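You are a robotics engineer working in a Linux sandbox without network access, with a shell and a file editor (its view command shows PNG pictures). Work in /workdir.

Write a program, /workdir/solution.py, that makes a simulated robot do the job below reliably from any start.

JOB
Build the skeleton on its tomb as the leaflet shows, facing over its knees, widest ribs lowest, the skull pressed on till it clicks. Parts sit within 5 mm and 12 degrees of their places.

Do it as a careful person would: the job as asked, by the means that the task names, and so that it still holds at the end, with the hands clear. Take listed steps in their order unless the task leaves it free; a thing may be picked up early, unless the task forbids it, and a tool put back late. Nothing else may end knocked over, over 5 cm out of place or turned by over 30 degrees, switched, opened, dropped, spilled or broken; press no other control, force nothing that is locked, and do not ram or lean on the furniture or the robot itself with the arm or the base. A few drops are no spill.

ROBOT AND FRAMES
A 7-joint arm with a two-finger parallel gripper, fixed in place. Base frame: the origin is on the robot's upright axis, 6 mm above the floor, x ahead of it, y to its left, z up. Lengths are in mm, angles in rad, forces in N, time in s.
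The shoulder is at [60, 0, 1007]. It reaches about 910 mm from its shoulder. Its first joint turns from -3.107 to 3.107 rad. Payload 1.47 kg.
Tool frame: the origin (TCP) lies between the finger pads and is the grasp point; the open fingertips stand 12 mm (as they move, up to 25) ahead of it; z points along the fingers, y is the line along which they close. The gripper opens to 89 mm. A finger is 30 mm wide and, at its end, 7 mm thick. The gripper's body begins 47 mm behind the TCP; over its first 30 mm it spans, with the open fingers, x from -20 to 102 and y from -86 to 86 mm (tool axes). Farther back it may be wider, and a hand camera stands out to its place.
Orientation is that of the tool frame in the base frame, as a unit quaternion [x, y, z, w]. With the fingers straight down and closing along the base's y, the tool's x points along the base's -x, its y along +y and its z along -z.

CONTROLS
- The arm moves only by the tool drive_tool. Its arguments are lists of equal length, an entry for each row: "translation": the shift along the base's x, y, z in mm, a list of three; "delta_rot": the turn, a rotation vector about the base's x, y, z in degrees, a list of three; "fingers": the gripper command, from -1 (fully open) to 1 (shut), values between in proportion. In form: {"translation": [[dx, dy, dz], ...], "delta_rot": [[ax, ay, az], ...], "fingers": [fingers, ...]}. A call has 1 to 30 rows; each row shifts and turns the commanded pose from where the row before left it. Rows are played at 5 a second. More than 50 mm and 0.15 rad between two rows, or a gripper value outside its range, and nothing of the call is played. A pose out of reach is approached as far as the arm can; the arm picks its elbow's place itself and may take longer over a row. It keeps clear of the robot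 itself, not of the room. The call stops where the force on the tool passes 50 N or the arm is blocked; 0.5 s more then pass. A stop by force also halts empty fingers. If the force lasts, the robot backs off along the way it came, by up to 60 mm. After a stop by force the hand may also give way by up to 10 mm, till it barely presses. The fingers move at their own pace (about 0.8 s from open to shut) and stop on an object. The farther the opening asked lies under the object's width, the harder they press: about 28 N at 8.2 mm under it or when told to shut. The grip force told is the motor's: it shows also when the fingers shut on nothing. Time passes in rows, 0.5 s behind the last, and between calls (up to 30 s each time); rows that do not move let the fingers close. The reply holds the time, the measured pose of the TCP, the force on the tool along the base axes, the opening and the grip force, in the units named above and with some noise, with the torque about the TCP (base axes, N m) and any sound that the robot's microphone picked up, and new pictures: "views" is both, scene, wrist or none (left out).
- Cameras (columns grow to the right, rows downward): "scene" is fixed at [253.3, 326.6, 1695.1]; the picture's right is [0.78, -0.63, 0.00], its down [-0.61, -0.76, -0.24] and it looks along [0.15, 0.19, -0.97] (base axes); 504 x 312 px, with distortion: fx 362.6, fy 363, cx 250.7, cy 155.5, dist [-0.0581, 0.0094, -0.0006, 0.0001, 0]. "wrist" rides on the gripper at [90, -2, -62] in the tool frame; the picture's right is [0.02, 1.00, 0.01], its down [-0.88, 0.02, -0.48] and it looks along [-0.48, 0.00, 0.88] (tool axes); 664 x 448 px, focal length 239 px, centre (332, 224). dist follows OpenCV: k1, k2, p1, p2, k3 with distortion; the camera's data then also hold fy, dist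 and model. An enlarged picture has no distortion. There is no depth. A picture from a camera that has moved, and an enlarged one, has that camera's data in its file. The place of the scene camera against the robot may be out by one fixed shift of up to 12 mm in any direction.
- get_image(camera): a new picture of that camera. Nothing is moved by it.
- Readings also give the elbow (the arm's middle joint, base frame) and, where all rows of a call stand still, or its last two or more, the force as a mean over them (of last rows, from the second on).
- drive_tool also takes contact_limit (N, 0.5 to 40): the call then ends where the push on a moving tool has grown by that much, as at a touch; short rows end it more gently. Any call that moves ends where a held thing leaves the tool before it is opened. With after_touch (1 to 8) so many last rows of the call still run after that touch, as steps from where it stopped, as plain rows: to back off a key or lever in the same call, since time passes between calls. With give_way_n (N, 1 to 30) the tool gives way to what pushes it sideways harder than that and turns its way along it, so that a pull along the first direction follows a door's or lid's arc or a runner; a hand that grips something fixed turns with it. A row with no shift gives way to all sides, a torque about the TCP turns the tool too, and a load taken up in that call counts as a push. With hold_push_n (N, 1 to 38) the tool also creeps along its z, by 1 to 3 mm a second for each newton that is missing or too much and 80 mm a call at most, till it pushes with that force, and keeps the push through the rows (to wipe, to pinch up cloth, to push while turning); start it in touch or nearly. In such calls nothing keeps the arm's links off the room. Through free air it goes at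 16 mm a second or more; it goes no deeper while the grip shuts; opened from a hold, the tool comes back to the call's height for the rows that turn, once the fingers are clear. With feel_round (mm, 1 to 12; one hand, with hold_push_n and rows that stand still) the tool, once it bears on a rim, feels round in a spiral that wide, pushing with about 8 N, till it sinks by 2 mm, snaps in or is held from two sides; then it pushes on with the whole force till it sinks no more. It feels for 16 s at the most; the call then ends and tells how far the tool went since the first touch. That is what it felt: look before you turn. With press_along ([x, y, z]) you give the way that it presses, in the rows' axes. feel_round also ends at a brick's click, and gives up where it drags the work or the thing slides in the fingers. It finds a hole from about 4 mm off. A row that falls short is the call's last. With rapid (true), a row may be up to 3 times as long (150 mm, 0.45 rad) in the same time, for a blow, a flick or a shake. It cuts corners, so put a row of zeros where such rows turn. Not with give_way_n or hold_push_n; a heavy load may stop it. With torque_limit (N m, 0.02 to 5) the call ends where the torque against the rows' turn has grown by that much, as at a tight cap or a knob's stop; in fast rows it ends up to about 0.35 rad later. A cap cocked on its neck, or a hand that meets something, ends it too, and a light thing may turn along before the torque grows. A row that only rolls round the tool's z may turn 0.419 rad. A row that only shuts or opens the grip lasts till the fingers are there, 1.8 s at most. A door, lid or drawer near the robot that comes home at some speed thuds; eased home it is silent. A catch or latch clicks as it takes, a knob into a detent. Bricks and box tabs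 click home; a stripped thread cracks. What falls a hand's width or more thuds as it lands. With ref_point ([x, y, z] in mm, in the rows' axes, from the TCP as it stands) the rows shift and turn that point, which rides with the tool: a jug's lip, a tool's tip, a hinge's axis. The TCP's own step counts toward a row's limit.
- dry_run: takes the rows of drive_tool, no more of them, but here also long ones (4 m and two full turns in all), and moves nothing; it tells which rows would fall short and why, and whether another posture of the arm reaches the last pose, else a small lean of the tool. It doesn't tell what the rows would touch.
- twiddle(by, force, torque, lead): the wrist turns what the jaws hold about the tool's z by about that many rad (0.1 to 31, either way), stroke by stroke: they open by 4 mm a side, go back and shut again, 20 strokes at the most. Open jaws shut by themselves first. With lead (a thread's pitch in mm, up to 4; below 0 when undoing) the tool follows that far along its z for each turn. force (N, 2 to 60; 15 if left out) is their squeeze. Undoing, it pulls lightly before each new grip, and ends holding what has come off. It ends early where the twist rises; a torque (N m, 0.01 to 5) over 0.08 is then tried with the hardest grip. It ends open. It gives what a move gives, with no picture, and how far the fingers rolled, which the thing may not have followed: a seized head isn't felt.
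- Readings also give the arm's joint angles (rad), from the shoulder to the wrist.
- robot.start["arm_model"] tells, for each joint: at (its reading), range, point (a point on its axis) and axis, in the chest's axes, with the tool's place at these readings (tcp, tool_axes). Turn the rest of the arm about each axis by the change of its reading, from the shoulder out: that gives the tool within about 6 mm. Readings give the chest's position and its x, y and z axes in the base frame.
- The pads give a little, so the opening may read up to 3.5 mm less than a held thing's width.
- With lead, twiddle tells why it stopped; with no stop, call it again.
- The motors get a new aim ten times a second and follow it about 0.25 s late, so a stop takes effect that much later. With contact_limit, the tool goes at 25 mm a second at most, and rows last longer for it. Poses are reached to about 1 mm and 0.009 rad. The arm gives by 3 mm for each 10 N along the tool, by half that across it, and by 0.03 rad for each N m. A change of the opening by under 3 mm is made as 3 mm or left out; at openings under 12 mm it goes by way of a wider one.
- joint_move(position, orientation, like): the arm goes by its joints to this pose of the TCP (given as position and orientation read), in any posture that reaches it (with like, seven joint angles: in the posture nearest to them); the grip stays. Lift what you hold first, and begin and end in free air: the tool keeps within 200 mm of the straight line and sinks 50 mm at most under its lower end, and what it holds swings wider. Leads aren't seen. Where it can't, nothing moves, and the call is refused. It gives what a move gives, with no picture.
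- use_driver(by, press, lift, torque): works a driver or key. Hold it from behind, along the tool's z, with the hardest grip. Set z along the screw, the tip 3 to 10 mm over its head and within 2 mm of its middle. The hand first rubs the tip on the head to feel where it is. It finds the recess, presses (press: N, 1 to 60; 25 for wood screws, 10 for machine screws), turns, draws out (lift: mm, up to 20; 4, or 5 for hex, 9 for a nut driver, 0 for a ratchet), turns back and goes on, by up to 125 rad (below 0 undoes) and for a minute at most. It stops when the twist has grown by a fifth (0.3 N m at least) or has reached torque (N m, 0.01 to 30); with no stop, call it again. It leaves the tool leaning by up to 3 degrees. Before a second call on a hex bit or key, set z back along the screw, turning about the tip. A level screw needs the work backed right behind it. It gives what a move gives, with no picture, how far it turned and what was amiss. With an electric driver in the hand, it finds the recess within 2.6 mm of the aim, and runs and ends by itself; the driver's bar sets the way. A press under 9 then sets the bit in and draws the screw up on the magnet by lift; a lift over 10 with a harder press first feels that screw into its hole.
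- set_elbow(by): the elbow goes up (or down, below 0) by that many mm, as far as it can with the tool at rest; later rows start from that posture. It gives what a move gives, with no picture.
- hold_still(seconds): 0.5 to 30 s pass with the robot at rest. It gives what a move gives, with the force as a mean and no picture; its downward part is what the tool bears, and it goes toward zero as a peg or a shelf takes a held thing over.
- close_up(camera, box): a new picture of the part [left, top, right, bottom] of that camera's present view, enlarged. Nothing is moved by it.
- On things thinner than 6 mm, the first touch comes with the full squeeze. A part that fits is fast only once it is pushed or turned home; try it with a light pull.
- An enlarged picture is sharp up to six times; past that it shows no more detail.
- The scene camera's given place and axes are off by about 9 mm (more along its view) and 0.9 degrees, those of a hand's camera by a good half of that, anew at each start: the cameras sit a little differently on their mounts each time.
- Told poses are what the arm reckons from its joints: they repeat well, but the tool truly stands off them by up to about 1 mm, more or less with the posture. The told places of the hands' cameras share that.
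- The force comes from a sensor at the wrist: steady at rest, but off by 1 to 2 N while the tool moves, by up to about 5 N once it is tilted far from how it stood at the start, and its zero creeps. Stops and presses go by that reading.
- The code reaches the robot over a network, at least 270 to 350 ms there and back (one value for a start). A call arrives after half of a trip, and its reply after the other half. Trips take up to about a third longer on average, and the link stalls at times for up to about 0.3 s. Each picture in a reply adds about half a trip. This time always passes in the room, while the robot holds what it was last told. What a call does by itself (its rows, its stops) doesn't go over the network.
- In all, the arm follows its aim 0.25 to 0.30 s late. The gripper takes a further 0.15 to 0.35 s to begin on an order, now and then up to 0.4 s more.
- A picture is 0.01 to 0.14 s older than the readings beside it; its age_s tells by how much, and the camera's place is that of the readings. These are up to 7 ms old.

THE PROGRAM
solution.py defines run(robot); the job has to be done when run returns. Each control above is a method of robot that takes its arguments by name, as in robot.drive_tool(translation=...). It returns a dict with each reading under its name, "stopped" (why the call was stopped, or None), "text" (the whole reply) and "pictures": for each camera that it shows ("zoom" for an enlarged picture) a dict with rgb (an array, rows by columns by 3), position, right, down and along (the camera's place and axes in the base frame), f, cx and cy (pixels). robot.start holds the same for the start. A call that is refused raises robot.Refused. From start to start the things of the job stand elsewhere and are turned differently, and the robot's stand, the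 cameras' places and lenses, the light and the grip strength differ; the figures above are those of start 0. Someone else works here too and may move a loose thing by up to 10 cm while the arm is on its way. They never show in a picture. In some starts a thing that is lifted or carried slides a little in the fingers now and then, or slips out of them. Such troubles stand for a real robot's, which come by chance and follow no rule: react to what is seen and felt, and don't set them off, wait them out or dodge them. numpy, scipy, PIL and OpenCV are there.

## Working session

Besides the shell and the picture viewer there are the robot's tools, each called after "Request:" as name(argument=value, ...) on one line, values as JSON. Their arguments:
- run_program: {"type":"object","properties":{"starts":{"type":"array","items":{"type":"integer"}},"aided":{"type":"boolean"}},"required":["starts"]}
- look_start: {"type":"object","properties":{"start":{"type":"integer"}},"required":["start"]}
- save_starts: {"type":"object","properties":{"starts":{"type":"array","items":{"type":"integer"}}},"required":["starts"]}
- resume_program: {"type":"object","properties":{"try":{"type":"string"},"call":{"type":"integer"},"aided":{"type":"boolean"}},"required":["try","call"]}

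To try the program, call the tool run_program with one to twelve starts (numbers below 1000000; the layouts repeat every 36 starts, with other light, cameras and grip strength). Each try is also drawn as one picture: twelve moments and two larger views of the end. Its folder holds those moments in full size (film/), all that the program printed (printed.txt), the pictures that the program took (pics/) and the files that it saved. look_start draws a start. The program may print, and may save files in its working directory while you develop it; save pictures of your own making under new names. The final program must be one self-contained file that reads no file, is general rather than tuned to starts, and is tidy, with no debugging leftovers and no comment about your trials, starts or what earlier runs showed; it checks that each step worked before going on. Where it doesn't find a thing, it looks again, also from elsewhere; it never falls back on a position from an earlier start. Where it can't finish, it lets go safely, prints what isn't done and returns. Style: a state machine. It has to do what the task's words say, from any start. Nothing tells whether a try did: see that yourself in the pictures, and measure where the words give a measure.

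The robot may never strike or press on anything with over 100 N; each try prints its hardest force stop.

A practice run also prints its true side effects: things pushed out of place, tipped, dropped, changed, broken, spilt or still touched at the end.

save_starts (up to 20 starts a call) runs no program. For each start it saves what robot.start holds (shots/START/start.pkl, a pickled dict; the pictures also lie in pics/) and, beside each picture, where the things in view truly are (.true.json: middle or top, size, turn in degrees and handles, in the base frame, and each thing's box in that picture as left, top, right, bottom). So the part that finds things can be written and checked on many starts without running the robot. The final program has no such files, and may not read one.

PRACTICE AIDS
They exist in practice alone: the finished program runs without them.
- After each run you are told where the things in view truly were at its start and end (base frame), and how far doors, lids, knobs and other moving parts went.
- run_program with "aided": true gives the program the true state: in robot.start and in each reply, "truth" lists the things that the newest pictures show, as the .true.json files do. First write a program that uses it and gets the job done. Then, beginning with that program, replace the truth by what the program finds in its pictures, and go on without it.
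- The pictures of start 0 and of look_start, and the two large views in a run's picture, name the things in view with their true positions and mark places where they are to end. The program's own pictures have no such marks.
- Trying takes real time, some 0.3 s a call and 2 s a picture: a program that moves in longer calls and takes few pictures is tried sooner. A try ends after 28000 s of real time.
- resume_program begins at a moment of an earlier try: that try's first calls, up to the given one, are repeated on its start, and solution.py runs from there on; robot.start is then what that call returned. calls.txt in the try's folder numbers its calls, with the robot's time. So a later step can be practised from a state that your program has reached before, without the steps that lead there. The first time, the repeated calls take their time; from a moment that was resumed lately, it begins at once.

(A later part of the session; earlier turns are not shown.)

```bash
cd /workdir && cat src/70_builder.py
```

```text
# ---------------------------------------------------------------- the state machine

class State(Enum):
    SURVEY = auto()
    MOVE_TOMB = auto()
    CHOOSE = auto()
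    NUDGE = auto()
    APPROACH = auto()
    GRIP = auto()
    CARRY = auto()
    AIM = auto()
    ADAPT = auto()
    SET_DOWN = auto()
    LEAVE = auto()
    INSERT = auto()
    RELEASE = auto()
    PRESS = auto()
    INSPECT = auto()
    RECOVER = auto()
    GIVE_UP = auto()
    DONE = auto()


class Builder:
    """Each state has a method of its name, which does its work, checks it and gives the next state."""

    PATIENCE = 15  # setbacks in one step before the job is given up
    TRIES = 5      # to place a bone before it is put down and taken anew

    def __init__(self, robot):
        overhead = camera_pose(robot.start["pictures"]["scene"])
        level = robot.start["chest position"][2] - 270.0
        self.scene = Scene(apply(overhead, (0, 0, (level - overhead[2, 3]) / overhead[2, 2])))
        self.arm = Arm(robot, self.scene)
        self.surveyor = Surveyor(self.arm, self.scene)
        self.plan = None
        self.failed_grips = []
        self.setbacks = Counter()
        self.tries = self.tomb_moves = self.nudges = self.misses = 0
        self.dice = np.random.default_rng(0)

    def run(self):
        state = State.SURVEY
        while state is not State.DONE:
            if self.setbacks[self.step] >= self.PATIENCE:
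                state = State.GIVE_UP
            try:
                state = getattr(self, state.name.lower())()
            except Exception as setback:  # whatever went wrong, the hand has to let go and get clear
                print(f"{state.name}: {setback}")
                self.setbacks[self.step] += 1
                state = State.DONE if state is State.GIVE_UP else State.RECOVER

    # ---- the states

    def survey(self):
        self.surveyor.survey()
        scene = self.scene
        cramped = flat_gap(flat_tree(scene.fixtures()), scene.leg_room()) < 4 and self.tomb_moves < 3
        far = self.arm.model.reach(scene.tomb.point(POST)) > EASY_REACH and not self.tomb_moves
        return State.MOVE_TOMB if (cramped or far) and self.step <= step_of(PELVIS) else State.CHOOSE

    def move_tomb(self):
        """Take most of the tomb's weight by its post and slide it to where it can be worked on."""
        arm, scene = self.arm, self.scene
        move = Planner(arm, scene, scene.tomb, *scene.placed).tomb_move()
        if move is None:
            return State.CHOOSE
        hold = inv(scene.tomb.pose) @ move[0]
        arm.set_opening(30)
        arm.travel(raised(move[0], HOVER))
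        self.measure_box(scene.tomb, [arm.look(scene.tomb.skin())])
        if arm.creep(scene.tomb.pose @ hold, stride=5) > 3:
            raise Setback("the fingers met something on their way to the post")
        arm.unloaded, height = arm.force, arm.aim[2, 3]
        arm.move_fingers(0)
        while arm.push[2] > -12 and arm.tool[2, 3] < height + 1.5 and arm.aim[2, 3] < height + 20:
            arm.drive(raised(arm.aim, 1.5))
        lift = arm.aim[2, 3] - height
        arm.drive(raised(move[1], lift), stride=3)
        arm.drive(move[1], stride=1.5)
        arm.move_fingers(30)
        scene.tomb.pose = move[1] @ inv(hold)
        self.tomb_moves += 1
        arm.drive(raised(arm.aim, HOVER), stride=10)
        return State.SURVEY

    def choose(self):
        """Plan the next move: clear the legs' room, else do the next step, else make its bone easier to take."""
        if step_of(SKULL) in self.scene.placed and not self.arm.clicked:
            return State.PRESS
        if self.step == len(STEPS):
            return State.INSPECT
        if not self.candidates():
            self.setbacks[self.step] += 2.5
            self.misses += 1
            if self.misses % 2 == 0:  # it may lie where another bone is thought to be
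                self.scene.loose = []
            raise Setback(f"no {STEPS[self.step][0].name} is found")
        self.plan = (cheapest(self.plan_aside(bone) for bone in self.scene.loose if self.hinders_legs(bone))
                     or self.plan_step() or cheapest(self.plan_aside(bone) for bone in self.candidates()))
        return State.APPROACH if self.plan else State.NUDGE

    def nudge(self):
        """Move a bone that cannot be gripped with the shut fingers: drag it, pressing on its top, or push it."""
        arm = self.arm
        bone, on_top, start, end, swivel = self.plan_nudge()
        arm.set_opening(0)
        arm.travel(lifted_off(start)[-1], swivel)
        self.scene.loose.remove(bone)
        if arm.creep(lifted_off(start)[0], stride=5) < 3:
            if not arm.drive(raised(start, -6 * on_top), stride=1, contact_limit=3):
                arm.drive(raised(arm.aim, -1.5 if on_top else 1.5))
            arm.drive(pose((end - start)[:3, 3]) @ arm.aim, stride=4, contact_limit=5)
        arm.drive(*lifted_off(arm.aim)[::3], stride=10)
        self.setbacks[self.step] += 0.7
        return State.SURVEY

    def approach(self):
        """Go over the bone and see that it is still as it was planned for."""
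        arm, plan, bone = self.arm, self.plan, self.plan.bone
        self.failed_grips.append(plan.grip)
        arm.set_opening(plan.grip.opening)
        arm.travel(drawn_back(bone.pose @ plan.grip.tool, HOVER), plan.pick_swivel)
        self.scene.loose.remove(bone)
        plan.bone = self.measure_loose(bone)
        if alike(plan.bone.pose, bone.pose, 3, 5):
            return State.GRIP
        self.scene.loose.append(plan.bone)
        self.failed_grips.pop()
        self.setbacks[self.step] += 0.3
        return State.CHOOSE

    def grip(self):
        arm, grip, bone = self.arm, self.plan.grip, self.plan.bone
        tool = bone.pose @ grip.tool
        if not arm.drive(tool, stride=5, contact_limit=5):
            if distance(arm.tool, tool) > 2.5:
                raise Setback(f"the fingers met something on their way to the {bone.shape.name}")
            arm.drive(raised(arm.aim, 0.8))
        before, arm.unloaded = arm.tool, arm.force
        arm.move_fingers(0)
        if not -4.5 < arm.opening - grip.width < 2.5:
            raise Setback(f"the fingers did not close on the {bone.shape.name}")
        if not self.scene.in_holder(bone):
            arm.drive(raised(arm.aim, 20), stride=5, still=0)
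        elif not arm.draw_out():
            raise Setback(f"the {bone.shape.name} sticks in the holder")
        arm.held = bone.at(inv(before) @ bone.pose)
        arm.clicked &= bone.shape is not SKULL
        self.check_hold()
        self.tries = 0
        return State.CARRY

    def carry(self):
        arm, plan = self.arm, self.plan
        arm.travel(aiming(plan.goal.pose @ inv(arm.held.pose), plan.goal, plan.aside), plan.place_swivel)
        self.check_hold()
        return State.AIM

    def aim(self):
        """See how the bone sits in the fingers and, in the same picture, where its post or socket is."""
        arm, plan = self.arm, self.plan
        mouth = plan.goal.pose[:3, 3] + (0 if arm.held.shape.pegged else plan.goal.slide) * UP
        close = arm.look(np.r_[apply(arm.tool, arm.held.skin()), mouth + 12 * np.c_[circle(8), np.zeros(8)]], 5)
        held = self.measure_hold(close)
        if not alike(inv(arm.held.pose), plan.grip.tool, 3, 8):
            return State.ADAPT
        if not plan.goal.slide:
            return State.SET_DOWN
        plan.goal.pose = self.measure_seat(close, held) @ plan.goal.pose
        return State.INSERT

    def adapt(self):
        """The bone has slid in the fingers: go on if it can still be placed like that."""
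        plan = self.plan
        grip = replace(plan.grip, tool=inv(self.arm.held.pose))
        nearly = replace(plan.goal, pose=raised(plan.goal.pose, 3))
        cost, swivel, aside = Planner(self.arm, self.scene).placing(plan.bone, grip, nearly)
        self.tries += 1
        if cost == np.inf or self.tries > self.TRIES:
            raise Setback(f"the {plan.bone.shape.name} has slid too far in the fingers")
        self.plan = replace(plan, grip=grip, place_swivel=swivel, aside=aside)
        return State.CARRY

    def set_down(self):
        tool = self.plan.goal.pose @ inv(self.arm.held.pose)
        self.arm.drive(raised(tool, AIM_HEIGHT), stride=10)
        self.arm.creep(raised(tool, -0.5), stride=2)
        return State.LEAVE

    def leave(self):
        """Let go of a bone that is to be taken anew."""
        plan = self.plan
        self.open_and_withdraw()
        self.setbacks[self.step] += 0.7
        self.failed_grips = []
        if lean_of(plan.goal.pose) > 5 and not plan.bone.shape.pegged:
            return State.SURVEY
        self.scene.loose.append(self.measure_loose(plan.bone.at(plan.goal.pose)))
        return State.CHOOSE

    def insert(self):
        """Lower the bone home, looking before and after it enters; back off if it does not go.
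        Later tries go round the spot, which may have been hidden."""
        arm, goal, kind = self.arm, self.plan.goal, self.plan.bone.shape
        spot = goal.pose @ pose(1.2 * heading(90 * self.tries) * (self.tries > 1))
        seat = spot @ inv(arm.held.pose)
        arm.drive(raised(seat, goal.slide + AIM_HEIGHT), stride=10, still=0)
        arm.settle(raised(seat, goal.slide + 6))
        arm.settle(raised(seat, goal.slide + 2.5))
        home = (self.lined_up(spot, 1.6) and arm.creep(raised(seat, goal.slide - 7), stride=1.2) < 3
                and self.lined_up(spot, 2.5) and arm.creep(raised(seat, -0.5), stride=4) < (6 if kind is SKULL else 4))
        self.check_hold()
        if home:
            return State.LEAVE if goal.step is None else State.RELEASE
        arm.drive(raised(seat, goal.slide + AIM_HEIGHT), stride=6)
        arm.drive(aiming(seat, goal, self.plan.aside), stride=10, still=3)
        self.check_hold()
        self.tries += 1
        if self.tries > self.TRIES:
            raise Setback(f"the {kind.name} does not go home")
        return State.AIM

    def release(self):
        arm, scene, step = self.arm, self.scene, self.plan.goal.step
        self.open_and_withdraw()
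        place = scene.place(step)
        views = [arm.look(place.skin())]
        seen = (self.surveyor.see_place(step, views) if place.shape.pegged
                else fit(place, views, (0.5, 0.5, 1, 1.5, 1.5, 4, 0), 4.0, scene.points(clutter=False)))
        if not (sits(seen, place) if place.shape.pegged else seen.score > 0.35):
            raise Setback(f"the {place.shape.name} is not seen in its place")
        scene.note_placed(step, seen)
        self.failed_grips = []
        return State.CHOOSE

    def press(self):
        """Press on the skull with shut fingers, ever harder and giving way sideways, till it clicks."""
        arm = self.arm
        crown = self.scene.place(step_of(SKULL)).point((0, 0, SKULL.skin()[:, 2].max()))
        tool = hand_pose(crown + tip_reach(0) * UP, arm.model.bearing(crown))
        arm.set_opening(0)
        arm.travel(raised(tool, 25))
        arm.unloaded = arm.force
        arm.creep(tool, stride=3)
        for _ in range(30):
            clicked = arm.clicked
            if arm.push[2] > 44 or not arm.ease(-2.5) or clicked:
                break
        arm.drive(raised(tool, 35), stride=6)
        if not arm.clicked:
            raise Setback("the skull did not click")
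        return State.CHOOSE

    def inspect(self):
        """Look at the skeleton from three sides, and again at a bone in doubt. The stack is right if its top is."""
        scene = self.scene
        steps = [step for step, (kind, _) in enumerate(STEPS) if kind in (LEG, SHOULDERS, SKULL, ARM)]
        views = self.surveyor.observe(np.vstack([scene.place(step).skin() for step in steps]), 3,
                                      without=(scene.tomb, *scene.placed))
        self.measure_box(scene.tomb, views)
        for step in steps:
            place = scene.place(step)
            if not (self.in_place(step, views)
                    or self.in_place(step, self.surveyor.observe(place.skin(), 3, without=(step,)))):
                del scene.placed[step]
                self.setbacks[step] += 2
                raise Setback(f"the {place.shape.name} is not seen in its place")
        print("All bones are on the tomb and the skull has clicked.")
        return State.DONE

    def recover(self):
        """Let go and look anew, also for a skull that is not fast."""
        if not self.arm.clicked:
            self.scene.placed.pop(step_of(SKULL), None)
        self.let_go()
        return State.SURVEY

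    def give_up(self):
        undone = [kind.name for step, (kind, _) in enumerate(STEPS) if step not in self.scene.placed]
        print("Not done:", ", ".join(undone + ["the skull's click"] * (not self.arm.clicked)) or "the last check")
        self.let_go()
        return State.DONE

    # ---- what to do next

    @property
    def step(self):
        return self.scene.step

    def candidates(self):
        return [bone for bone in self.scene.loose if bone.shape is STEPS[self.step][0]]

    def goals(self, step):
        """Where to let go of a step's bone: on its seat or, where the hand cannot get that far, low on the post."""
        scene, place = self.scene, self.scene.place(step)
        if place.shape is ARM:
            place.pose = scene.built(step_of(SHOULDERS)).pose @ inv(scene.place(step_of(SHOULDERS)).pose) @ place.pose
        slide = PEG_LENGTH * place.scale if place.shape.pegged else scene.tomb.point(POST)[2] - place.position[2]
        toll = 0.03 if place.shape is VERTEBRA else 0.3
        return [Goal(raised(place.pose, short) @ turn("z", yaw), step, slide - short, toll * short)
                for yaw in place.shape.symmetries for short in np.arange(0, max(slide - 58, 1), 14)]

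    def plan_step(self):
        """The best plan for the next step. Of a pair of limbs, the first leaves the other the side that suits it."""
        arm, scene, kind, bones = self.arm, self.scene, STEPS[self.step][0], self.candidates()
        sides, plans = self.scene.open_steps(kind), []
        for bone, step in itertools.product(bones, sides):
            plan = Planner(arm, scene, bone).plan(bone, self.goals(step), self.failed_grips)
            if plan and len(bones) == len(sides) == 2:
                sequel = Planner(arm, scene, *bones).plan(bones[bone is bones[0]], self.goals(sum(sides) - step))
                plan.cost += sequel.cost if sequel else 30
            plans.append(plan)
        return cheapest(plans)

    def hinders_legs(self, bone):
        """Whether a bone lies where a leg goes, or would be shut in by it."""
        room = self.scene.leg_room()
        gap = flat_gap(flat_tree(bone.skin()), room)
        if gap > 50 or bone.shape is LEG or self.scene.in_holder(bone):
            return False
        with_legs = Planner(self.arm, self.scene, bone, reserved=room)
        return gap < 6 or not with_legs.plan(bone, self.goals(step_of(bone.shape)))

    def plan_aside(self, bone):
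        goals = [goal for step in self.scene.open_steps(bone.shape) for goal in self.goals(step)]
        return Planner(self.arm, self.scene, bone).plan_aside(bone, goals, self.failed_grips)

    def plan_nudge(self):
        """Dragging is tried first and, for a bone that may roll, pushing every other time."""
        self.nudges += 1
        for bone in self.candidates():
            planner = Planner(self.arm, self.scene, bone)
            rolls = bone.shape in (SKULL, VERTEBRA) and lean_of(bone.pose) > 30
            for on_top in (False, True) if rolls and self.nudges % 2 else (True, False):
                if not self.scene.in_holder(bone) and (stroke := planner.nudge(bone, on_top, self.dice)):
                    return bone, on_top, *stroke, planner.posture(*stroke, lifted_off(stroke[0])[-1])[1]
        raise Setback(f"there is no way to take the {STEPS[self.step][0].name}")

    # ---- checks

    def holding(self):
        """Whether the fingers are still on the bone, and not shut or on the post."""
        return self.arm.held is not None and self.arm.opening > 0.62 * self.plan.grip.width

    def check_hold(self):
        if not self.holding():
            raise Setback(f"the {self.plan.bone.shape.name} is no longer in the fingers")

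    def in_place(self, step, views):
        return sits(self.surveyor.see_place(step, views), self.scene.place(step))

    def measure_loose(self, bone):
        """See exactly how a bone lies under the hand."""
        lean = 3 if lean_of(bone.pose) > 0.01 or bone.shape.pegged else 0
        seen = fit(bone, [self.arm.look(bone.skin(), 15)], (4, 4, 0.1, lean, lean, 8, 0), 4.0,
                   self.scene.points(clutter=False))
        if seen.score < FOUND:
            raise Setback(f"the {bone.shape.name} is no longer as it was")
        return self.scene.as_gripped(seen)

    def measure_hold(self, view):
        """See how the bone sits in the fingers; it counts as slid or tipped only if that fits the picture better.
        How a limb is tipped is hard to see, so at first it is taken to be as it was gripped."""
        held, middle = self.arm.held, self.plan.grip.middle
        play = 0 if held.shape.pegged and self.tries < 2 else 2

        def fitted(offset, spread, reach):
            guess = held.at(view.tool @ pose(offset[:3]) @ turn_about(middle, offset[3:]) @ held.pose)
            return fit(guess, [view], spread, reach, axes=view.tool[:3, :3], pivot=apply(view.tool, middle))

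        seen, dice = fitted(np.zeros(6), (0.4, 1, 0.4, 2, play, 4, 0), 2.0), np.random.default_rng(0)
        for count, (tips, far) in enumerate(itertools.product((False, True), np.linspace(0, 1.5, 70))):
            if count and seen.score > 0.8:
                break
            offset = dice.normal(size=6) * (4 * far, 1, 5 * far, 2.5, 22 * far * tips, 3) * (far > 0)
            slid = fitted(offset, (3, 1, 3, 3, 8 if tips or play else 0, 5, 0), 4.0)
            if slid.score > seen.score + (0.1 if count else 0.05):
                seen = slid
        if seen.score < FOUND:
            raise Setback(f"the {seen.shape.name} is not seen well in the fingers")
        self.arm.held = seen.at(inv(view.tool) @ seen.pose)
        return seen

    def lined_up(self, spot, within):
        """Whether the held bone is seen upright, with its hole or the tip of its peg straight over a pose."""
        self.check_hold()
        held = self.measure_hold(self.arm.look(apply(self.arm.tool, self.arm.held.skin())))
        entry = held.point((0, 0, -PEG_LENGTH * held.shape.pegged))
        return norm((entry - spot[:3, 3])[:2]) < within and lean_of(held.pose) < 10

    def measure_box(self, box, views, *held):
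        """See where the tomb or the holder is now, unless it is hidden. Gives how it has moved."""
        others = np.vstack([self.scene.points(box, clutter=False)] + [bone.skin() for bone in held])
        if not in_sight(box, views, others):
            return np.eye(4)
        before, seen = box.pose, fit(box, views, (3, 3, 0, 0, 0, 2, 0), 3.0, others)
        if seen.score < 0.4:
            raise Setback(f"the {'tomb' if box.shape is TOMB else 'holder'} is no longer where it was")
        box.pose = seen.pose
        return seen.pose @ inv(before)

    def measure_seat(self, close, held):
        """See where the tomb, holder or shoulder bone is that is to take the held bone. Gives how it has moved."""
        scene, step = self.scene, step_of(SHOULDERS)
        box = scene.holder if self.plan.goal.step is None else scene.tomb
        views, others = [close, self.arm.look(box.skin())], np.r_[scene.points(step, clutter=False), held.skin()]
        if held.shape is not ARM or box is scene.holder or not in_sight(scene.built(step), views, others):
            return self.measure_box(box, views, held)
        before = scene.built(step)
        seen = fit(before, views, (1, 1, 0.2, 0.3, 0.5, 2, 0), 3.0, others)
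        if seen.score < 0.4:
            raise Setback("the shoulder bone is no longer where it was")
        scene.note_placed(step, seen)
        return seen.pose @ inv(before.pose)

    # ---- letting go

    def open_and_withdraw(self):
        self.arm.move_fingers(self.plan.grip.opening - 4)
        self.arm.held = None
        self.arm.drive(drawn_back(self.arm.aim, self.plan.goal.retreat), stride=10, still=3)

    def let_go(self):
        """Get the hand clear, laying whatever it holds on a free part of the table."""
        arm = self.arm
        arm.drive(still=4)
        if arm.push[2] < 2.5:
            arm.unloaded = arm.force
        if self.holding() and arm.draw_out() and self.holding():
            bone = arm.held.at(hand_pose(arm.tool[:3, 3], arm.model.bearing(self.scene.middle), 10) @ arm.held.pose)
            tool = cheapest(Planner(arm, self.scene).free_goals(bone, [bone.pose])).pose @ inv(arm.held.pose)
            arm.travel(raised(tool, 40))
            arm.drive(raised(tool, -20), stride=3, contact_limit=3)
        arm.move_fingers(max(arm.opening + PLAY, 30))
        arm.held = None
        arm.drive(drawn_back(arm.aim, 40), stride=8)


def run(robot):
    Builder(robot).run()
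```

```bash
cd /workdir && cat runs/051_start110/log.txt | cut -c1-200 | sed -n 200,330p; cat runs/051_start110/printed.txt | head -40
```

```text
     travel [ 606.  289. 1026.] -> [ 418.  169. 1018.] lean 50 () want [-0.01 -0.27  0.    2.35  0.9   1.33 -2.04] got [-0.02 -0.27  0.01  2.35  0.9   1.34 -2.05] c273
     travel [ 419.  170. 1018.] -> [ 711.   86. 1026.] lean 30 () want [ 0.13  0.25  0.    1.75 -0.    0.61  0.01] got [ 0.18  0.26 -0.06  1.76  0.02  0.61 -0.01] c277
   fit#80 see_place vertebra 0.54 d [ 0.3 -0.2 -1.9] r [-1.3 -1.7  1.1] 
   fit#81 see_place vertebra 0.54 d [ 0.3 -0.2 -2. ] r [-1.4 -1.7 -3.7] 
   fit#82 see_place vertebra 0.53 d [ 0.3 -0.2 -1.9] r [-1.4 -1.9  5.2] 
     travel [ 711.   86. 1026.] -> [ 380.  227. 1026.] lean 30 () want [ 0.62 -0.67  0.    2.66 -0.01  0.63  0.02] got [ 0.6  -0.67  0.02  2.66  0.01  0.64  0.01] c281
     travel [ 380.  227. 1026.] -> [ 739.  241. 1018.] lean 50 () want [ 0.09  0.85  0.    0.89  0.89  1.39 -1.64] got [ 0.08  0.85  0.03  0.89  0.86  1.39 -1.63] c286
     travel [ 739.  240. 1018.] -> [ 154.  279. 1046.] lean 10 () want [ 1.16 -0.52  0.    2.28  0.11  1.52 -2.49] got [ 1.15 -0.52  0.    2.28  0.11  1.52 -2.49] c291
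   spot [415.8 248.1 729.3] shoulder bone 0.12 [415.2 247.1 729.1] yaw 19 lean 0
     travel [ 155.  279. 1046.] -> [ 639.  209. 1026.] lean 30 () want [ 0.35  0.12  0.    1.93 -0.01  0.57  0.01] got [ 0.35  0.12 -0.    1.93 -0.    0.57  0.  ] c295
     travel [ 640.  210. 1027.] -> [ 639.  -96. 1026.] lean 30 () want [-0.16  0.03  0.    2.04 -0.01  0.55  0.01] got [ 0.08  0.03 -0.24  2.05 -0.    0.55  0.01] c299
     travel [ 639.  -96. 1026.] -> [ 393.   50. 1018.] lean 50 () want [-0.4  -0.46  0.    2.5   0.86  1.42 -2.07] got [-0.39 -0.45 -0.01  2.5   0.85  1.42 -2.07] c303
   spot [679.8 220.1 729.3] shoulder bone 0.95 [708.1 233.  729.9] yaw 23 lean 0
   cpu 11.6
[608s c304] CHOOSE step 5
   plan wide rib ring w 48.1 mid [-9.   0.  17.1] lean 25/25 sw 0.0/0.0 aside 45 to 5 cost 2.72 x [-0.9  0.   0.4]
[608s c304] APPROACH step 5
     travel [ 393.   50. 1018.] -> [475.  83. 808.] lean 25 (0.0,) want [ 0.09  0.09  0.    2.5   0.86  0.54 -1.92] got [ 0.06  0.09  0.04  2.5   0.86  0.53 -1.92] c307
   fit#83 measure_loose wide rib ring 0.89 d [-0.6 -0.3  0.2] r [ 0.   0.  -0.1] 
[620s c308] GRIP step 5
   drive True err [0.4 0.2 0.6] F [-0.2  0.4 -0.5] op 59.6
   drive True err [0.4 0.2 0.8] F [-0.3  0.4 -0.4] op 48.1
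[628s c311] CARRY step 5
     travel [482. 105. 778.] -> [626. 344. 956.] lean 25 (0.0,) want [ 0.7   0.86  0.    0.84 -0.42  1.56  1.86] got [ 0.71  0.87 -0.03  0.83 -0.4   1.56  1.85] c320
[648s c320] AIM step 5
   fit#84 fitted wide rib ring 0.97 d [ 0.6  0.5 -0.7] r [-0.3 -0.4 -0.1] 
   fit#85 fitted wide rib ring 0.98 d [ 0.7  0.5 -0.8] r [-0.3 -0.3 -0.2] 
   fit#86 measure_box tomb 0.95 d [-0.8 -0.1  0. ] r [0. 0. 0.] 
[648s c322] INSERT step 5
   fit#87 fitted wide rib ring 0.94 d [ 0.2  0.  -0.1] r [-0.   0.2 -0. ] 
   fit#88 fitted wide rib ring 0.94 d [ 0.2  0.  -0.2] r [-0.   0.3 -0.1] 
   drive True err [-0.1 -0.   0.2] F [-0.2  0.2 -0.2] op 48.1
   fit#89 fitted wide rib ring 0.97 d [ 0.  0. -0.] r [ 0.  0. -0.] 
   fit#90 fitted wide rib ring 0.97 d [ 0.  0. -0.] r [ 0.  0. -0.] 
   drive True err [ 0.2 -0.1  0.3] F [ 0.   0.2 -0.2] op 48.1
[662s c329] RELEASE step 5
   drive True err [ 0.2 -0.2  0.3] F [ 0.1  0.1 -0. ] op 54.8
   fit#91 release wide rib ring 0.89 d [-0.1 -0.1 -8.2] r [-1.5  3.6  0.1] 
[668s c332] CHOOSE step 6
   plan middle rib ring w 49.4 mid [ 0.  0. 16.] lean 5/5 sw 0.0/0.0 aside 43 to 6 cost 2.03 x [ 0.  -1.   0.1]
[668s c332] APPROACH step 6
     travel [629. 336. 947.] -> [552. 175. 809.] lean 5 (0.0,) want [ 0.36  0.36  0.    2.07 -0.12  0.67  1.13] got [ 0.33  0.36  0.04  2.07 -0.15  0.67  1.15] c335
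   fit#92 measure_loose middle rib ring 0.94 d [-0.6 -0.5  0.3] r [0.  0.  0.1] 
[676s c336] GRIP step 6
   drive True err [-0.  -0.5 -0.9] F [ 0.1  0.2 -0.2] op 60.9
   drive True err [ 0.3 -0.5 -0. ] F [-0.4  0.1  1.8] op 48.7
[684s c339] CARRY step 6
     travel [555. 171. 774.] -> [606. 286. 951.] lean 5 (0.0,) want [ 0.48  0.45  0.    1.51 -0.    1.1   0.05] got [ 0.43  0.45  0.06  1.52 -0.03  1.09  0.07] c343
[694s c343] AIM step 6
   fit#93 fitted middle rib ring 0.95 d [-0.1  0.5  0.1] r [-0.  -0.1  0.2] 
   fit#94 fitted middle rib ring 0.95 d [-0.1  0.5  0.1] r [-0.  -0.2  0.2] 
   fit#95 measure_box tomb 0.85 d [0.9 0.1 0. ] r [ 0.  0. -0.] 
[694s c345] INSERT step 6
   fit#96 fitted middle rib ring 0.97 d [-0.  0.  0.] r [-0.  -0.  -0.1] 
   fit#97 fitted middle rib ring 0.97 d [-0.  0.  0.] r [-0.  -0.  -0.1] 
   drive True err [ 0.1 -0.  -0.4] F [ 0.1  0.6 -0.2] op 48.7
   fit#98 fitted middle rib ring 0.96 d [ 0. -0. -0.] r [0. 0. 0.] 
   fit#99 fitted middle rib ring 0.96 d [ 0. -0. -0.] r [0. 0. 0.] 
   drive True err [ 0.1  0.1 -0.1] F [ 0.   0.4 -0.2] op 48.7
[708s c352] RELEASE step 6
   drive True err [0.2 0.2 0.1] F [ 0.   0.4 -0.1] op 56.7
   fit#100 release middle rib ring 0.48 d [ 0.3  0.2 -1.6] r [-0.9  0.9  0.7] 
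[714s c355] CHOOSE step 7
   plan narrow rib ring w 38.6 mid [ 0.  0. 16.] lean 0/0 sw 0.0/0.0 aside 38 to 7 cost 2.06 x [ 0. -1.  0.]
[714s c355] APPROACH step 7
     travel [640. 302. 950.] -> [426. 182. 810.] lean 0 (0.0,) want [ 0.46  0.08  0.    2.46  0.    0.6  -0.43] got [ 0.41  0.08  0.05  2.46 -0.01  0.61 -0.42] c358
   fit#101 measure_loose narrow rib ring 0.96 d [-0.4 -0.5  0.2] r [ 0.   0.  -0.2] 
[721s c359] GRIP step 7
   drive True err [ 0.3  0.6 -0.3] F [-0.   0.3 -0.2] op 49.6
   drive True err [0.4 0.4 0.2] F [0.  0.4 0.1] op 38.9
[729s c362] CARRY step 7
     travel [426. 182. 775.] -> [611. 289. 951.] lean 0 (0.0,) want [ 0.48  0.55  0.    1.34 -0.    1.26  0.05] got [ 0.5   0.55 -0.03  1.33  0.02  1.26  0.03] c366
[739s c366] AIM step 7
   fit#102 fitted narrow rib ring 0.96 d [-0.3  0.1 -0.3] r [-0.1 -0.4 -0.2] 
   fit#103 fitted narrow rib ring 0.96 d [-0.4  0.1 -0.3] r [-0.1 -0.4 -0.2] 
   fit#104 measure_box tomb 0.92 d [-0.4 -0.1  0. ] r [0. 0. 0.] 
[739s c368] INSERT step 7
   fit#105 fitted narrow rib ring 0.95 d [-0.  0.  0.] r [-0.  -0.1 -0. ] 
   fit#106 fitted narrow rib ring 0.95 d [-0.  0.  0.] r [-0.  -0.1 -0. ] 
   drive True err [-0.2 -0.1 -0.3] F [ 0.1  0.6 -0.2] op 38.9
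   fit#107 fitted narrow rib ring 0.95 d [ 0. -0.  0.] r [0.  0.1 0. ] 
   fit#108 fitted narrow rib ring 0.96 d [ 0. -0.  0.] r [0.1 0.1 0.1] 
   drive True err [-0.1 -0.1 -0.6] F [-0.   0.3 -0.2] op 38.9
[752s c375] RELEASE step 7
   drive True err [-0.1  0.  -0.4] F [-0.1  0.3 -0.1] op 45.6
   fit#109 release narrow rib ring 0.32 d [0.7 0.2 0.3] r [0.5 2.5 4.1] 
  !! Setback('the narrow rib ring is not seen in its place')
[757s c378] RECOVER step 7
   drive True err [-0.1  0.3 -0.9] F [-0.1  0.4 -0. ] op 45.6
   drive True err [-0.1  0.3 -0.9] F [-0.1  0.4 -0. ] op 56.5
[764s c381] SURVEY step 7
     travel [645. 305. 993.] -> [ 511.  332. 1042.] lean 30 () want [ 0.64 -0.08  0.    2.11 -0.    0.58  0.  ] got [ 0.58 -0.08  0.05  2.12  0.01  0.58  0.  ] c384
     travel [ 511.  332. 1042.] -> [ 585.  125. 1042.] lean 30 () want [ 0.23 -0.14  0.    2.19 -0.    0.57  0.  ] got [ 0.24 -0.14 -0.01  2.19 -0.    0.57  0.  ] c388
     travel [ 585.  125. 1042.] -> [ 432.  146. 1042.] lean 10 () want [ 0.47 -0.28  0.    2.13 -0.18  1.29  1.54] got [ 0.44 -0.28  0.03  2.13 -0.17  1.29  1.54] c392
     travel [ 432.  146. 1042.] -> [ 384.  267. 1042.] lean 0 () want [ 0.69 -0.2   0.    2.04  0.    1.3   2.09] got [ 0.65 -0.2   0.04  2.04  0.01  1.3   2.08] c396
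     travel [ 385.  266. 1042.] -> [ 373.  249. 1042.] lean 30 () want [ 0.67 -0.65  0.    2.6  -0.    0.67  0.  ] got [ 0.67 -0.65  0.01  2.6   0.01  0.67 -0.01] c400
     travel [ 373.  249. 1042.] -> [ 328.  492. 1042.] lean 30 () want [ 1.07 -0.08  0.    2.11 -0.    0.58  0.  ] got [ 1.01 -0.07  0.06  2.11  0.01  0.58 -0.  ] c404
     travel [ 328.  492. 1042.] -> [ 286.  354. 1042.] lean 10 () want [ 0.91 -0.19  0.    2.04  0.18  1.32 -1.71] got [ 0.94 -0.19 -0.03  2.03  0.17  1.32 -1.71] c408
     travel [ 286.  354. 1042.] -> [ 478.  309. 1042.] lean 20 () want [ 0.49  0.27  0.    1.49  0.31  1.55 -2.09] got [ 0.53  0.27 -0.04  1.49  0.31  1.55 -2.1 ] c412
     travel [ 478.  309. 1041.] -> [ 606.  289. 1026.] lean 30 () want [ 0.49  0.13  0.    1.92 -0.01  0.57  0.01] got [ 0.52  0.13 -0.04  1.92  0.01  0.57  0.  ] c416
   fit#110 find_tomb tomb 0.98 d [-0.3  0.1  0. ] r [0.  0.  0.1] 
     travel [ 606.  289. 1026.] -> [ 604.  289. 1026.] lean 30 () want [ 0.49  0.12  0.    1.93 -0.01  0.57  0.01] got [ 0.52  0.12 -0.04  1.93  0.01  0.57  0.01] c420
     travel [ 604.  289. 1026.] -> [ 704.  122. 1026.] lean 30 () want [ 0.19  0.25  0.    1.76 -0.    0.61  0.01] got [ 0.2   0.25 -0.01  1.76 -0.    0.61  0.01] c424
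     travel [ 704.  122. 1026.] -> [ 533.  490. 1018.] lean 50 () want [ 1.06  0.65  0.    1.2  -0.91  1.33  1.74] got [ 1.08  0.65 -0.03  1.2  -0.88  1.32  1.73] c428
   fit#111 see_place narrow rib ring 0.44 d [-0.  -0.6 -2.4] r [-1.5  1.9  2. ] 
   fit#112 see_place narrow rib ring 0.45 d [ 0.1 -0.9 -1.9] r [-2.8  1.  -2.1] 
   fit#113 see_place narrow rib ring 0.45 d [-0.1 -0.1 -2.8] r [-0.5  2.   4.5] 
     travel [ 534.  491. 1018.] -> [ 374.   72. 1026.] lean 30 () want [ 0.23 -1.    0.    2.81 -0.01  0.8   0.02] got [ 0.23 -1.    0.    2.81 -0.01  0.8   0.02] c433
     travel [ 374.   72. 1026.] -> [ 739.  241. 1018.] lean 50 () want [ 0.09  0.85  0.    0.89  0.89  1.39 -1.64] got [ 0.08  0.85  0.03  0.89  0.87  1.39 -1.63] c438
     travel [ 738.  241. 1018.] -> [ 226.  465. 1046.] lean 10 () want [ 1.23 -0.09  0.    1.96 -0.    1.1   0.01] got [ 1.04 -0.09  0.18  1.96  0.02  1.1  -0.01] c442
   spot [415.8 248.1 729.3] narrow rib ring 0.20 [415.7 247.1 729.2] yaw -143 lean 0
     travel [ 226.  465. 1046.] -> [ -53.  674. 1026.] lean 30 () want [ 1.74  0.35  0.    1.63 -0.    0.65  0.01] got [ 1.7   0.35  0.05  1.62 -0.04  0.65  0.03] c446
     travel [ -53.  674. 1026.] -> [ 255.  677. 1026.] lean 30 () want [ 1.29  0.42  0.    1.52 -0.    0.68  0.01] got [ 1.34  0.42 -0.07  1.51  0.04  0.69 -0.02] c450
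     travel [ 255.  677. 1026.] -> [ 112.  428. 1018.] lean 50 () want [ 1.04 -0.17  0.    2.26  0.92  1.3  -2.02] got [ 1.06 -0.16 -0.02  2.25  0.92  1.3  -2.02] c454
   spot [-56.2 716.1 729.3] narrow rib ring 0.00 [-87.2 718.7 729.3] yaw -5 lean 0
     travel [ 112.  428. 1018.] -> [ 638.  179. 1026.] lean 30 () want [ 0.3   0.08  0.    1.98 -0.01  0.56  0.01] got [ 0.33  0.08 -0.03  1.98  0.    0.56  0.01] c458
     travel [ 637.  179. 1027.] -> [ 722.   13. 1026.] lean 30 () want [ 0.02  0.27  0.    1.73 -0.    0.62  0.01] got [ 0.02  0.27  0.    1.73 -0.01  0.61  0.01] c462
     travel [ 722.   13. 1027.] -> [ 476.  505. 1018.] lean 50 () want [ 1.15  0.54  0.    1.38 -0.92  1.3   1.8 ] got [ 1.18  0.54 -0.04  1.37 -0.9   1.29  1.79] c466
   spot [763.8 336.1 729.3] narrow rib ring 0.30 [756.7 341.8 759.2] yaw -80 lean 92
     travel [ 476.  505. 1018.] -> [ 707.  192. 1026.] lean 30 () want [ 0.29  0.31  0.    1.67 -0.    0.63  0.01] got [ 0.23  0.32  0.06  1.67 -0.03  0.64  0.03] c470
     travel [ 707.  191. 1026.] -> [ 707. -115. 1026.] lean 30 () want [-0.18  0.26  0.    1.75 -0.    0.61  0.01] got [-0.17  0.26  0.    1.75  0.    0.61  0.  ] c474
     travel [ 708. -115. 1026.] -> [ 418.  207. 1018.] lean 50 () want [ 0.96 -0.21  0.    2.3  -0.91  1.32  2.04] got [ 0.9  -0.22  0.05  2.3  -0.9   1.31  2.03] c478
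   spot [747.8 200.1 729.3] narrow rib ring 0.00 [741.8 248.  729.3] yaw -20 lean 0
     travel [ 418.  207. 1018.] -> [ 318.  678. 1026.] lean 30 () want [ 1.21  0.5   0.    1.39 -0.    0.72  0.01] got [ 1.21  0.5   0.01  1.4  -0.01  0.72  0.02] c482
     travel [ 318.  678. 1027.] -> [ 586.  526. 1026.] lean 30 () want [ 0.79  0.58  0.    1.27 -0.    0.76  0.01] got [ 0.78  0.58  0.01  1.28 -0.01  0.76  0.01] c486
     travel [ 587.  525. 1026.] -> [  50.  546. 1018.] lean 50 () want [ 1.58 -0.14  0.    2.5  -0.07 -0.08  0.07] got [ 1.54 -0.14  0.04  2.5  -0.04 -0.09  0.05] c491
   spot [335.8 716.1 729.3] narrow rib ring 0.24 [344.2 725.3 729.4] yaw -50 lean 0
     travel [  50.  545. 1018.] -> [ 463.  348. 1026.] lean 30 () want [ 0.71 -0.15  0.    2.24 -0.01  0.53  0.01] got [ 0.73 -0.15 -0.02  2.24 -0.01  0.53  0.01] c495
     travel [ 463.  348. 1026.] -> [ 480.   69. 1018.] lean 50 () want [-0.25 -0.18  0.    2.27  0.91  1.3  -2.03] got [-0.22 -0.18 -0.03  2.27  0.91  1.3  -2.03] c499
     travel [ 480.   69. 1018.] -> [ 437.  478. 1046.] lean 10 () want [ 0.9   0.31  0.    1.46 -0.    1.19  0.01] got [ 0.87  0.31  0.04  1.46 -0.02  1.19  0.01] c503
   spot [615.8 304.1 801.7] narrow rib ring 0.00 [625.2 305.8 801.7] yaw 55 lean 0
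GRIP: the fingers did not close on the vertebra
RELEASE: the narrow rib ring is not seen in its place
CHOOSE: no narrow rib ring is found
CHOOSE: no narrow rib ring is found
CHOOSE: no narrow rib ring is found
CHOOSE: no narrow rib ring is found
Not done: narrow rib ring, shoulder bone, skull, arm, arm, the skull's click
```

```bash
cd /workdir && cat src/40_scene.py src/22_kit.py
```

```text
# ---------------------------------------------------------------- what is on the table

LEAFLET_HEIGHT = 290.0


class Scene:
    """All that is known about the table and the things on it."""

    def __init__(self, middle):
        self.middle = middle
        self.tomb = self.holder = None
        self.loose = []                  # bones on the table or in the holder
        self.placed = {}                 # step number -> the bone's pose in the tomb's frame
        self.clutter = np.zeros((0, 3))  # points on things that are no part of the job
        self.chart = self.inland = self.bare = None

    @property
    def table(self):
        return self.middle[2]

    @property
    def scale(self):
        return self.tomb.scale

    @property
    def step(self):
        """The first step that is not done."""
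        return next(step for step in itertools.count() if step not in self.placed)

    def open_steps(self, kind):
        """The steps for which a kind of bone can be used next."""
        steps = [step for step in range(len(STEPS)) if STEPS[step][0] is kind and step not in self.placed]
        return steps if kind.pegged else steps[:1]

    def place(self, step):
        """The bone of a step where it belongs."""
        kind, place = STEPS[step]
        return Body(kind, self.tomb.pose @ pose(place[:3, 3] * self.scale, place[:3, :3]), self.scale)

    def built(self, step):
        """The bone of a finished step where it was last seen."""
        return self.place(step).at(self.tomb.pose @ self.placed[step])

    def note_placed(self, step, bone):
        self.placed[step] = inv(self.tomb.pose) @ bone.pose

    def missing(self):
        """The kinds of the bones that are still needed and not found."""
        needed = Counter(kind for step, (kind, _) in enumerate(STEPS) if step not in self.placed)
        return list(needed - Counter(bone.shape for bone in self.loose))

    def points(self, *without, clutter=True):
        """Points on everything, except on the given bodies or the bones of the given steps."""
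        bodies = [body for body in [self.tomb, self.holder] + self.loose if body and body not in without]
        bodies += [self.built(step) for step in self.placed if step not in without]
        return np.vstack([body.skin() for body in bodies] + [self.clutter if clutter else self.clutter[:0]])

    def leg_room(self):
        """Points on the legs that are still to come."""
        return np.vstack([self.place(step).skin() for step in self.open_steps(LEG)] + [np.zeros((0, 3))])

    def fixtures(self):
        """Points on the things that are not to be moved out of the way."""
        return self.points(self.tomb, *self.placed, *(bone for bone in self.loose if not self.in_holder(bone)))

    def in_holder(self, bone):
        return bone.shape.pegged and lean_of(bone.pose) < 15 and bone.position[2] > self.table + 0.9 * TOP * self.scale

    def as_gripped(self, bone):
        """A bone as it is to be gripped: a limb in the holder halfway between the sides to which it can lean."""
        if not self.in_holder(bone):
            return bone
        across = bone.pose[:3, "xy".index(bone.shape.tumbles_about)]
        level = np.degrees(np.cross(across, unit(across * (1, 1, 0))))
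        return bone.at(turn_about(bone.point((0, 0, -PEG_LENGTH / 2)), level) @ bone.pose)

    def chart_table(self, views):
        """Note where the table is bare and how far each cell is from its edge."""
        self.chart = Chart(self.middle, 520, 4.0)
        layers = [self.chart.lay(view, view.bare) for view in views]
        self.bare = np.nansum(layers, 0) > 0.9
        patches, _ = ndimage.label(ndimage.binary_closing(known_mean(layers) > 0.45))
        top = self.chart.grid[patches == np.bincount(patches[patches > 0]).argmax()]
        self.inland = ndimage.distance_transform_edt(self.chart.hull(top)) * self.chart.grain

    def chart_clutter(self, views):
        """Find the other things: where the table is not bare, as high as no view sees past them.
        The broad ones are leaflets, which lean away from the robot."""
        chart = self.chart
        top = chart.grid[self.inland > 0]
        far = norm(top[:, :2], axis=1)
        back = unit(top[far < far.min() + 30].mean(0) * (1, 1, 0))
        unknown = ~self.bare & chart.hull(np.r_[top, top + 300 * back])
        unknown &= chart.distances(self.points(clutter=False)) > 9
        patches, _ = ndimage.label(ndimage.binary_opening(unknown, iterations=2))
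        heights = np.arange(0, LEAFLET_HEIGHT, 8.0)
        solid = np.zeros(patches.shape + heights.shape, bool)
        for label in np.unique(patches[(self.inland > 12) & (patches > 0)]):
            patch = patches == label
            feet = chart.grid[patch]
            leaflet = ndimage.distance_transform_edt(patch).max() * chart.grain > 85
            stands = np.ones(len(feet), bool)
            for level, height in enumerate(heights if leaflet else heights[heights < 130]):
                if leaflet:
                    stands &= pick(patch, chart.cells(feet - 0.5 * height * back))
                for view in views:
                    pixels = view.project(feet + 0.7 * height * UP)[0]
                    stands &= (pick(view.bare, pixels) == 0) | ((pixels < 0) | (pixels > view.size)).any(1)
                solid[patch, level] = stands
        solid = solid[::2, ::2]
        row, column, level = np.nonzero(solid & ~ndimage.binary_erosion(solid, border_value=1))
        points = chart.grid[2 * row, 2 * column] + heights[level, None] * UP
        self.clutter = points[norm(points[:, :2], axis=1) < 1000]

    def edge_distance(self, points):
        return pick(self.inland, self.chart.cells(points))

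    def promising_spots(self, views, level):
        """A chart of how likely a bone that is not yet known lies on a level: the table or the tops of the boxes."""
        chart = Chart((*self.middle[:2], level), 520, 4.0)
        bone = known_mean([chart.lay_ivory(view, self.points(clutter=False), 10.0) for view in views])
        bone *= chart.distances(self.points(self.tomb, self.holder, *self.placed, clutter=False)) > 6
        bone *= self.inland > 4
        promise = cv2.GaussianBlur(bone, (0, 0), 2.0) - cv2.GaussianBlur(bone, (0, 0), 9.0)
        promise[chart.distances(self.clutter[self.clutter[:, 2] > self.table + 70]) < 50] *= 0.35
        if level > self.table:
            promise[chart.distances(np.r_[self.tomb.skin(), self.holder.skin()]) > 15] = 0
        return chart, promise


# ---------------------------------------------------------------- the kit
# Shapes are at the kit's nominal size; its scale is measured at each start. The origin of
# a bone is where its hole or peg meets its seat, z is up and the front is toward -y.

TOP = 70.0
POST = np.array([0.0, 14.0, 179.0])
PEG_LENGTH = 13.0
THINNEST = 10.0  # the pads come no closer than this on any part of a bone
CRANIUM = (0.0, -3.1, 27.0)
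HOLDER_SOCKETS = np.array([(24, -43.7, TOP), (-24, -43.7, TOP), (-26, 0.4, TOP), (-26, 44.5, TOP)])


def tomb_shape():
    foot, neck, tip = square(0, 14, TOP, 3.5), square(0, 14, POST[2] - 3.8, 3.5), square(*POST, 1.8)
    rims = box_rims(0, 0, 60, 40, 0, TOP) + [socket(x, -14, TOP, 3.2) for x in (21, -21)]
    rims += [Rim(np.array([foot[k], neck[k]]), [heading(90 * k), heading(90 * k + 90)]) for k in range(4)]
    return Shape([block(box_corners((-60, -40, 0), (60, 40, TOP)), traced=False),
                  block(np.r_[foot, neck, tip], traced=False)], rims + [Rim(tip, [UP], weight=3.0)])


def holder_shape(sockets=()):
    return Shape([block(box_corners((-45, -62.5, 0), (45, 62.5, TOP)), traced=False)],
                 box_rims(0, 0, 45, 62.5, 0, TOP) + [socket(*mouth, 3.4) for mouth in sockets])


def peg():
    return block(np.r_[square(0, 0, 2, 3.04), square(0, 0, 2 - PEG_LENGTH, 3.04), square(0, 0, -PEG_LENGTH, 2.0)])


def leg_shape():
    shin = [((side * x, y, z), 2.85) for side in (1, -1) for x, y, z in ((2.85, -50, 9), (3.3, -54.2, -55.4))]
    foot = [((0, -55.5, -55.8), 2.1), ((4.8, -73.4, -60.3), 2.2), ((-4.8, -73.4, -60.3), 2.2)]
    return Shape([peg(), ball((0, 0, 8), 8.1), rod((0, 0, 8), (0, -48, 9), 5.9), Solid(*shin), Solid(*foot),
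                  rod((2.35, -49.9, 9.05), (-2.35, -49.9, 9.05), 6.15), ball((0, -54.2, -55.4), 5.7)])


def arm_shape():
    forearm = [((x + side * 2, 0, z), 4.4) for side in (1, -1) for x, z in ((30.65, 15.6), (35.95, 42.85))]
    digits = [rod((36, 0, 43.4), (36 + x, 0, z), 1.8)
              for x, z in ((-10.2, 55.95), (-5.2, 63.1), (0, 65.5), (5.2, 63.1), (10.2, 55.95))]
    return Shape([peg(), ball((0, 0, 7.6), 7.6), rod((0, 0, 7.6), (30, 0, 12.6), 5.05), ball((30, 0, 12.6), 6.9),
                  Solid(*forearm), ball((36, 0, 47.6), (7.65, 5.4, 7.1))] + digits)


def pelvis_shape():
    solids = [drum(0, 0, 0, 20, 10.3)]
    for side in (1, -1):
        solids += [Solid(((side * 16.8, 0, 20), (11, 5.7, 0)), ((side * 16.4, 0, 14.6), (11.5, 7.2, 4)),
                         ((side * 14, 0, 8), (8, 5, 2))), ball((side * 11.4, 0, 4.5), (7.7, 10.7, 4.5))]
    return Shape(solids, bore(0, 20, 3.75) + [arc(0, 0, 20, 10.4, 35, 145), arc(0, 0, 20, 10.4, 215, 325)])


def vertebra_shape():
    flanges = [Solid(((0, 0, z), (9.2, 9.2, 0)), ((0, 0, z + 1.5), (10.3, 10.3, 0)), ((0, 0, z + 3), (9.2, 9.2, 0)))
               for z in (0, 8)]
    return Shape(flanges + [drum(0, 0, 0, 11, 8)], bore(0, 11, 3.75) + [arc(0, 0, 11, 9.2)])


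def rib_shape(half_width, half_depth):
    ring = circle(20) * (half_width, half_depth) - (0, half_depth)
    solids = [rod((*p, z), (*q, z), 2.55) for z in (3, 11) for p, q in zip(ring, np.roll(ring, 1, 0))]
    return Shape(solids + [drum(0, 0, 0, 14, 8.75), drum(0, -2 * half_depth, 0, 14, 4.75, 3.7)],
                 bore(0, 14, 3.75) + [arc(0, 0, 14, 8.75)])


def shoulder_shape():
    solids = [drum(0, 0, 0, 13, 8.75)]
    rims = bore(0, 13, 3.75) + [arc(0, 0, 13, 8.75, 40, 140), arc(0, 0, 13, 8.75, 220, 320)]
    for side, outward in ((1, 0), (-1, 180)):
        solids += [drum(side * 34, 0, 0, 13, 8.15),
                   rod((side * 6, 0, 6.5), (side * 28, 0, 6.5), (1, 7, 6.5), (1, 5, 6.4))]
        rims += bore(side * 34, 13, 3.2) + [arc(side * 34, 0, 13, 8.15, outward - 150, outward + 150)]
    return Shape(solids, rims)


def skull_shape():
    solids = [ball(CRANIUM, (20.3, 21.75, 19)), drum(0, 0, 0, 14, 9.4),
              Solid(((0, -11.4, 5.6), (13.25, 12.8, 5.6)), ((0, -10.9, 0), (11.6, 12.0, 0)))]
    rims = [dark_oval((0, -22.85, 17.55), (1.85, 2.55), 0, 9), bore(0, 0, 3.8)[1]]
    for side in (1, -1):
        solids.append(ball((side * 12.4, -16, 18), 6.0))
        rims.append(dark_oval((side * 8.75, -21.85, 27.6), (5.35, 5.85), side * 26.5, -3.5))
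    return Shape(solids, rims)


class Hold(NamedTuple):
    """A point between the pads, the line they close along, a cost, how far the tips may reach past
    the point, and how far along the line the bone counts as between the pads."""
    point: tuple
    line: tuple
    cost: float = 0.0
    depth: float = 14.0
    span: float = np.inf


class Kind(Shape):
    """A kind of bone.

    holds: where it can be gripped.
    best_seen_from: where the camera should be while the bone is held.
    symmetries: the turns about z after which it is the same.
    tumbles_about: fallen over, it has this axis either level or upright.
    pegged: it is a limb with a peg, not a bone with a hole for the post.
    reversible: it is the same upside down."""

    def __init__(self, name, shape, holds, best_seen_from=UP, symmetries=(0,), tumbles_about="z",
                 pegged=False, reversible=False):
        super().__init__(shape.solids, shape.rims)
        self.name, self.holds, self.best_seen_from = name, holds, unit(np.array(best_seen_from, float))
        self.symmetries, self.tumbles_about = symmetries, tumbles_about
        self.pegged, self.reversible = pegged, reversible
        self.radius = norm(self.skin() - self.skin().mean(0), axis=1).max()

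    def attitudes(self, fallen):
        """Turns that cover the ways in which it may lie."""
        tips = [np.eye(4)]
        if fallen:
            tips += [turn("x", angle) for angle in (90, 180, 270)] + [turn("y", angle) for angle in (90, 270)]
            if self.tumbles_about == "any":
                tips += [turn("x", lean) @ turn("z", angle)
                         for lean in range(25, 180, 26) for angle in range(0, 360, 30)]
            elif self.tumbles_about == "z":
                tips += [turn("x", 90) @ turn("z", angle) for angle in range(45, 360, 90)]
            else:
                tips += [turn(self.tumbles_about, angle) for angle in range(0, 360, 15) if angle % 90]
        return [turn("z", yaw) @ tip for tip in tips if lean_of(tip) < 95 or not self.reversible
                for yaw in range(0, 360 if fallen else 360 // len(self.symmetries), 15)]


X, Y = np.eye(3)[:2]


def rib_kind(name, half_width, half_depth):
    holds = [Hold((0, -half_depth, 9), heading(angle), {0: 0, 90: 0.3}.get(angle, 3)) for angle in range(0, 180, 15)]
    return Kind(name, rib_shape(half_width, half_depth), holds, reversible=True)


def skull_holds():
    lines = [unit(np.array(line, float)) for line in itertools.product((1, 0, -1), repeat=3) if line > (0, 0, 0)]
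    return [Hold(CRANIUM, line, 1 - np.abs(line).max()) for line in lines if abs(line[2]) < 0.9]


THIGH, SHIN, UNDER_KNEE = (0, -25.5, 8.5), (0, -52.3, -26), (0, -51.5, -15)
LEG_HOLDS = [Hold(THIGH, X), Hold(THIGH, UP, 4), Hold(SHIN, X, 4),
             Hold(SHIN, Y, 4, span=22), Hold(UNDER_KNEE, Y, 6, span=22)]
ARM_HOLDS = [Hold((34.5, 0, 35), Y), Hold((33.5, 0, 30), (5, 0, -1), 6), Hold((15, 0, 10), (-1, 0, 6), 6)]
SHOULDER_HOLDS = ([Hold((x, 0, 8), Y, abs(x) / 9) for x in (0, 34, -34)]
                  + [Hold((0, y, 6.5), UP, 4, depth=4) for y in (7, -7)])

TOMB, HOLDER, HOLDER_BLOCK = tomb_shape(), holder_shape(HOLDER_SOCKETS), holder_shape()
LEG = Kind("leg", leg_shape(), LEG_HOLDS, (0, 1, 1), tumbles_about="x", pegged=True)
ARM = Kind("arm", arm_shape(), ARM_HOLDS, (-1, 0, 1), tumbles_about="y", pegged=True)
PELVIS = Kind("pelvis", pelvis_shape(), [Hold((0, 0, 14), Y), Hold((0, 0, 16), X, 1)], UP, (0, 180), "x")
VERTEBRA = Kind("vertebra", vertebra_shape(), [Hold((0, 0, 9), heading(angle)) for angle in range(0, 180, 15)],
                UP, (0, 90, 180, 270), reversible=True)
WIDE_RIBS = rib_kind("wide rib ring", 26.3, 17.0)
MIDDLE_RIBS = rib_kind("middle rib ring", 21.3, 15.5)
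NARROW_RIBS = rib_kind("narrow rib ring", 16.3, 14.0)
SHOULDERS = Kind("shoulder bone", shoulder_shape(), SHOULDER_HOLDS, UP, (0, 180), "x", reversible=True)
SKULL = Kind("skull", skull_shape(), skull_holds(), (0, -1, 0.8), tumbles_about="any")

# The leaflet's steps: each bone and its place on the tomb.
STEPS = [(LEG, standing((21, -14, TOP), 0)), (LEG, standing((-21, -14, TOP), 0))]
STEPS += [(kind, shift(0, POST[1], TOP + height)) for kind, height in (
    (PELVIS, 0), (VERTEBRA, 20), (VERTEBRA, 31), (WIDE_RIBS, 42), (MIDDLE_RIBS, 56), (NARROW_RIBS, 70),
    (SHOULDERS, 84), (SKULL, 97))]
STEPS += [(ARM, standing((34, POST[1], TOP + 97), 0)), (ARM, standing((-34, POST[1], TOP + 97), 180))]


def step_of(kind):
    return [kind for kind, _ in STEPS].index(kind)
```

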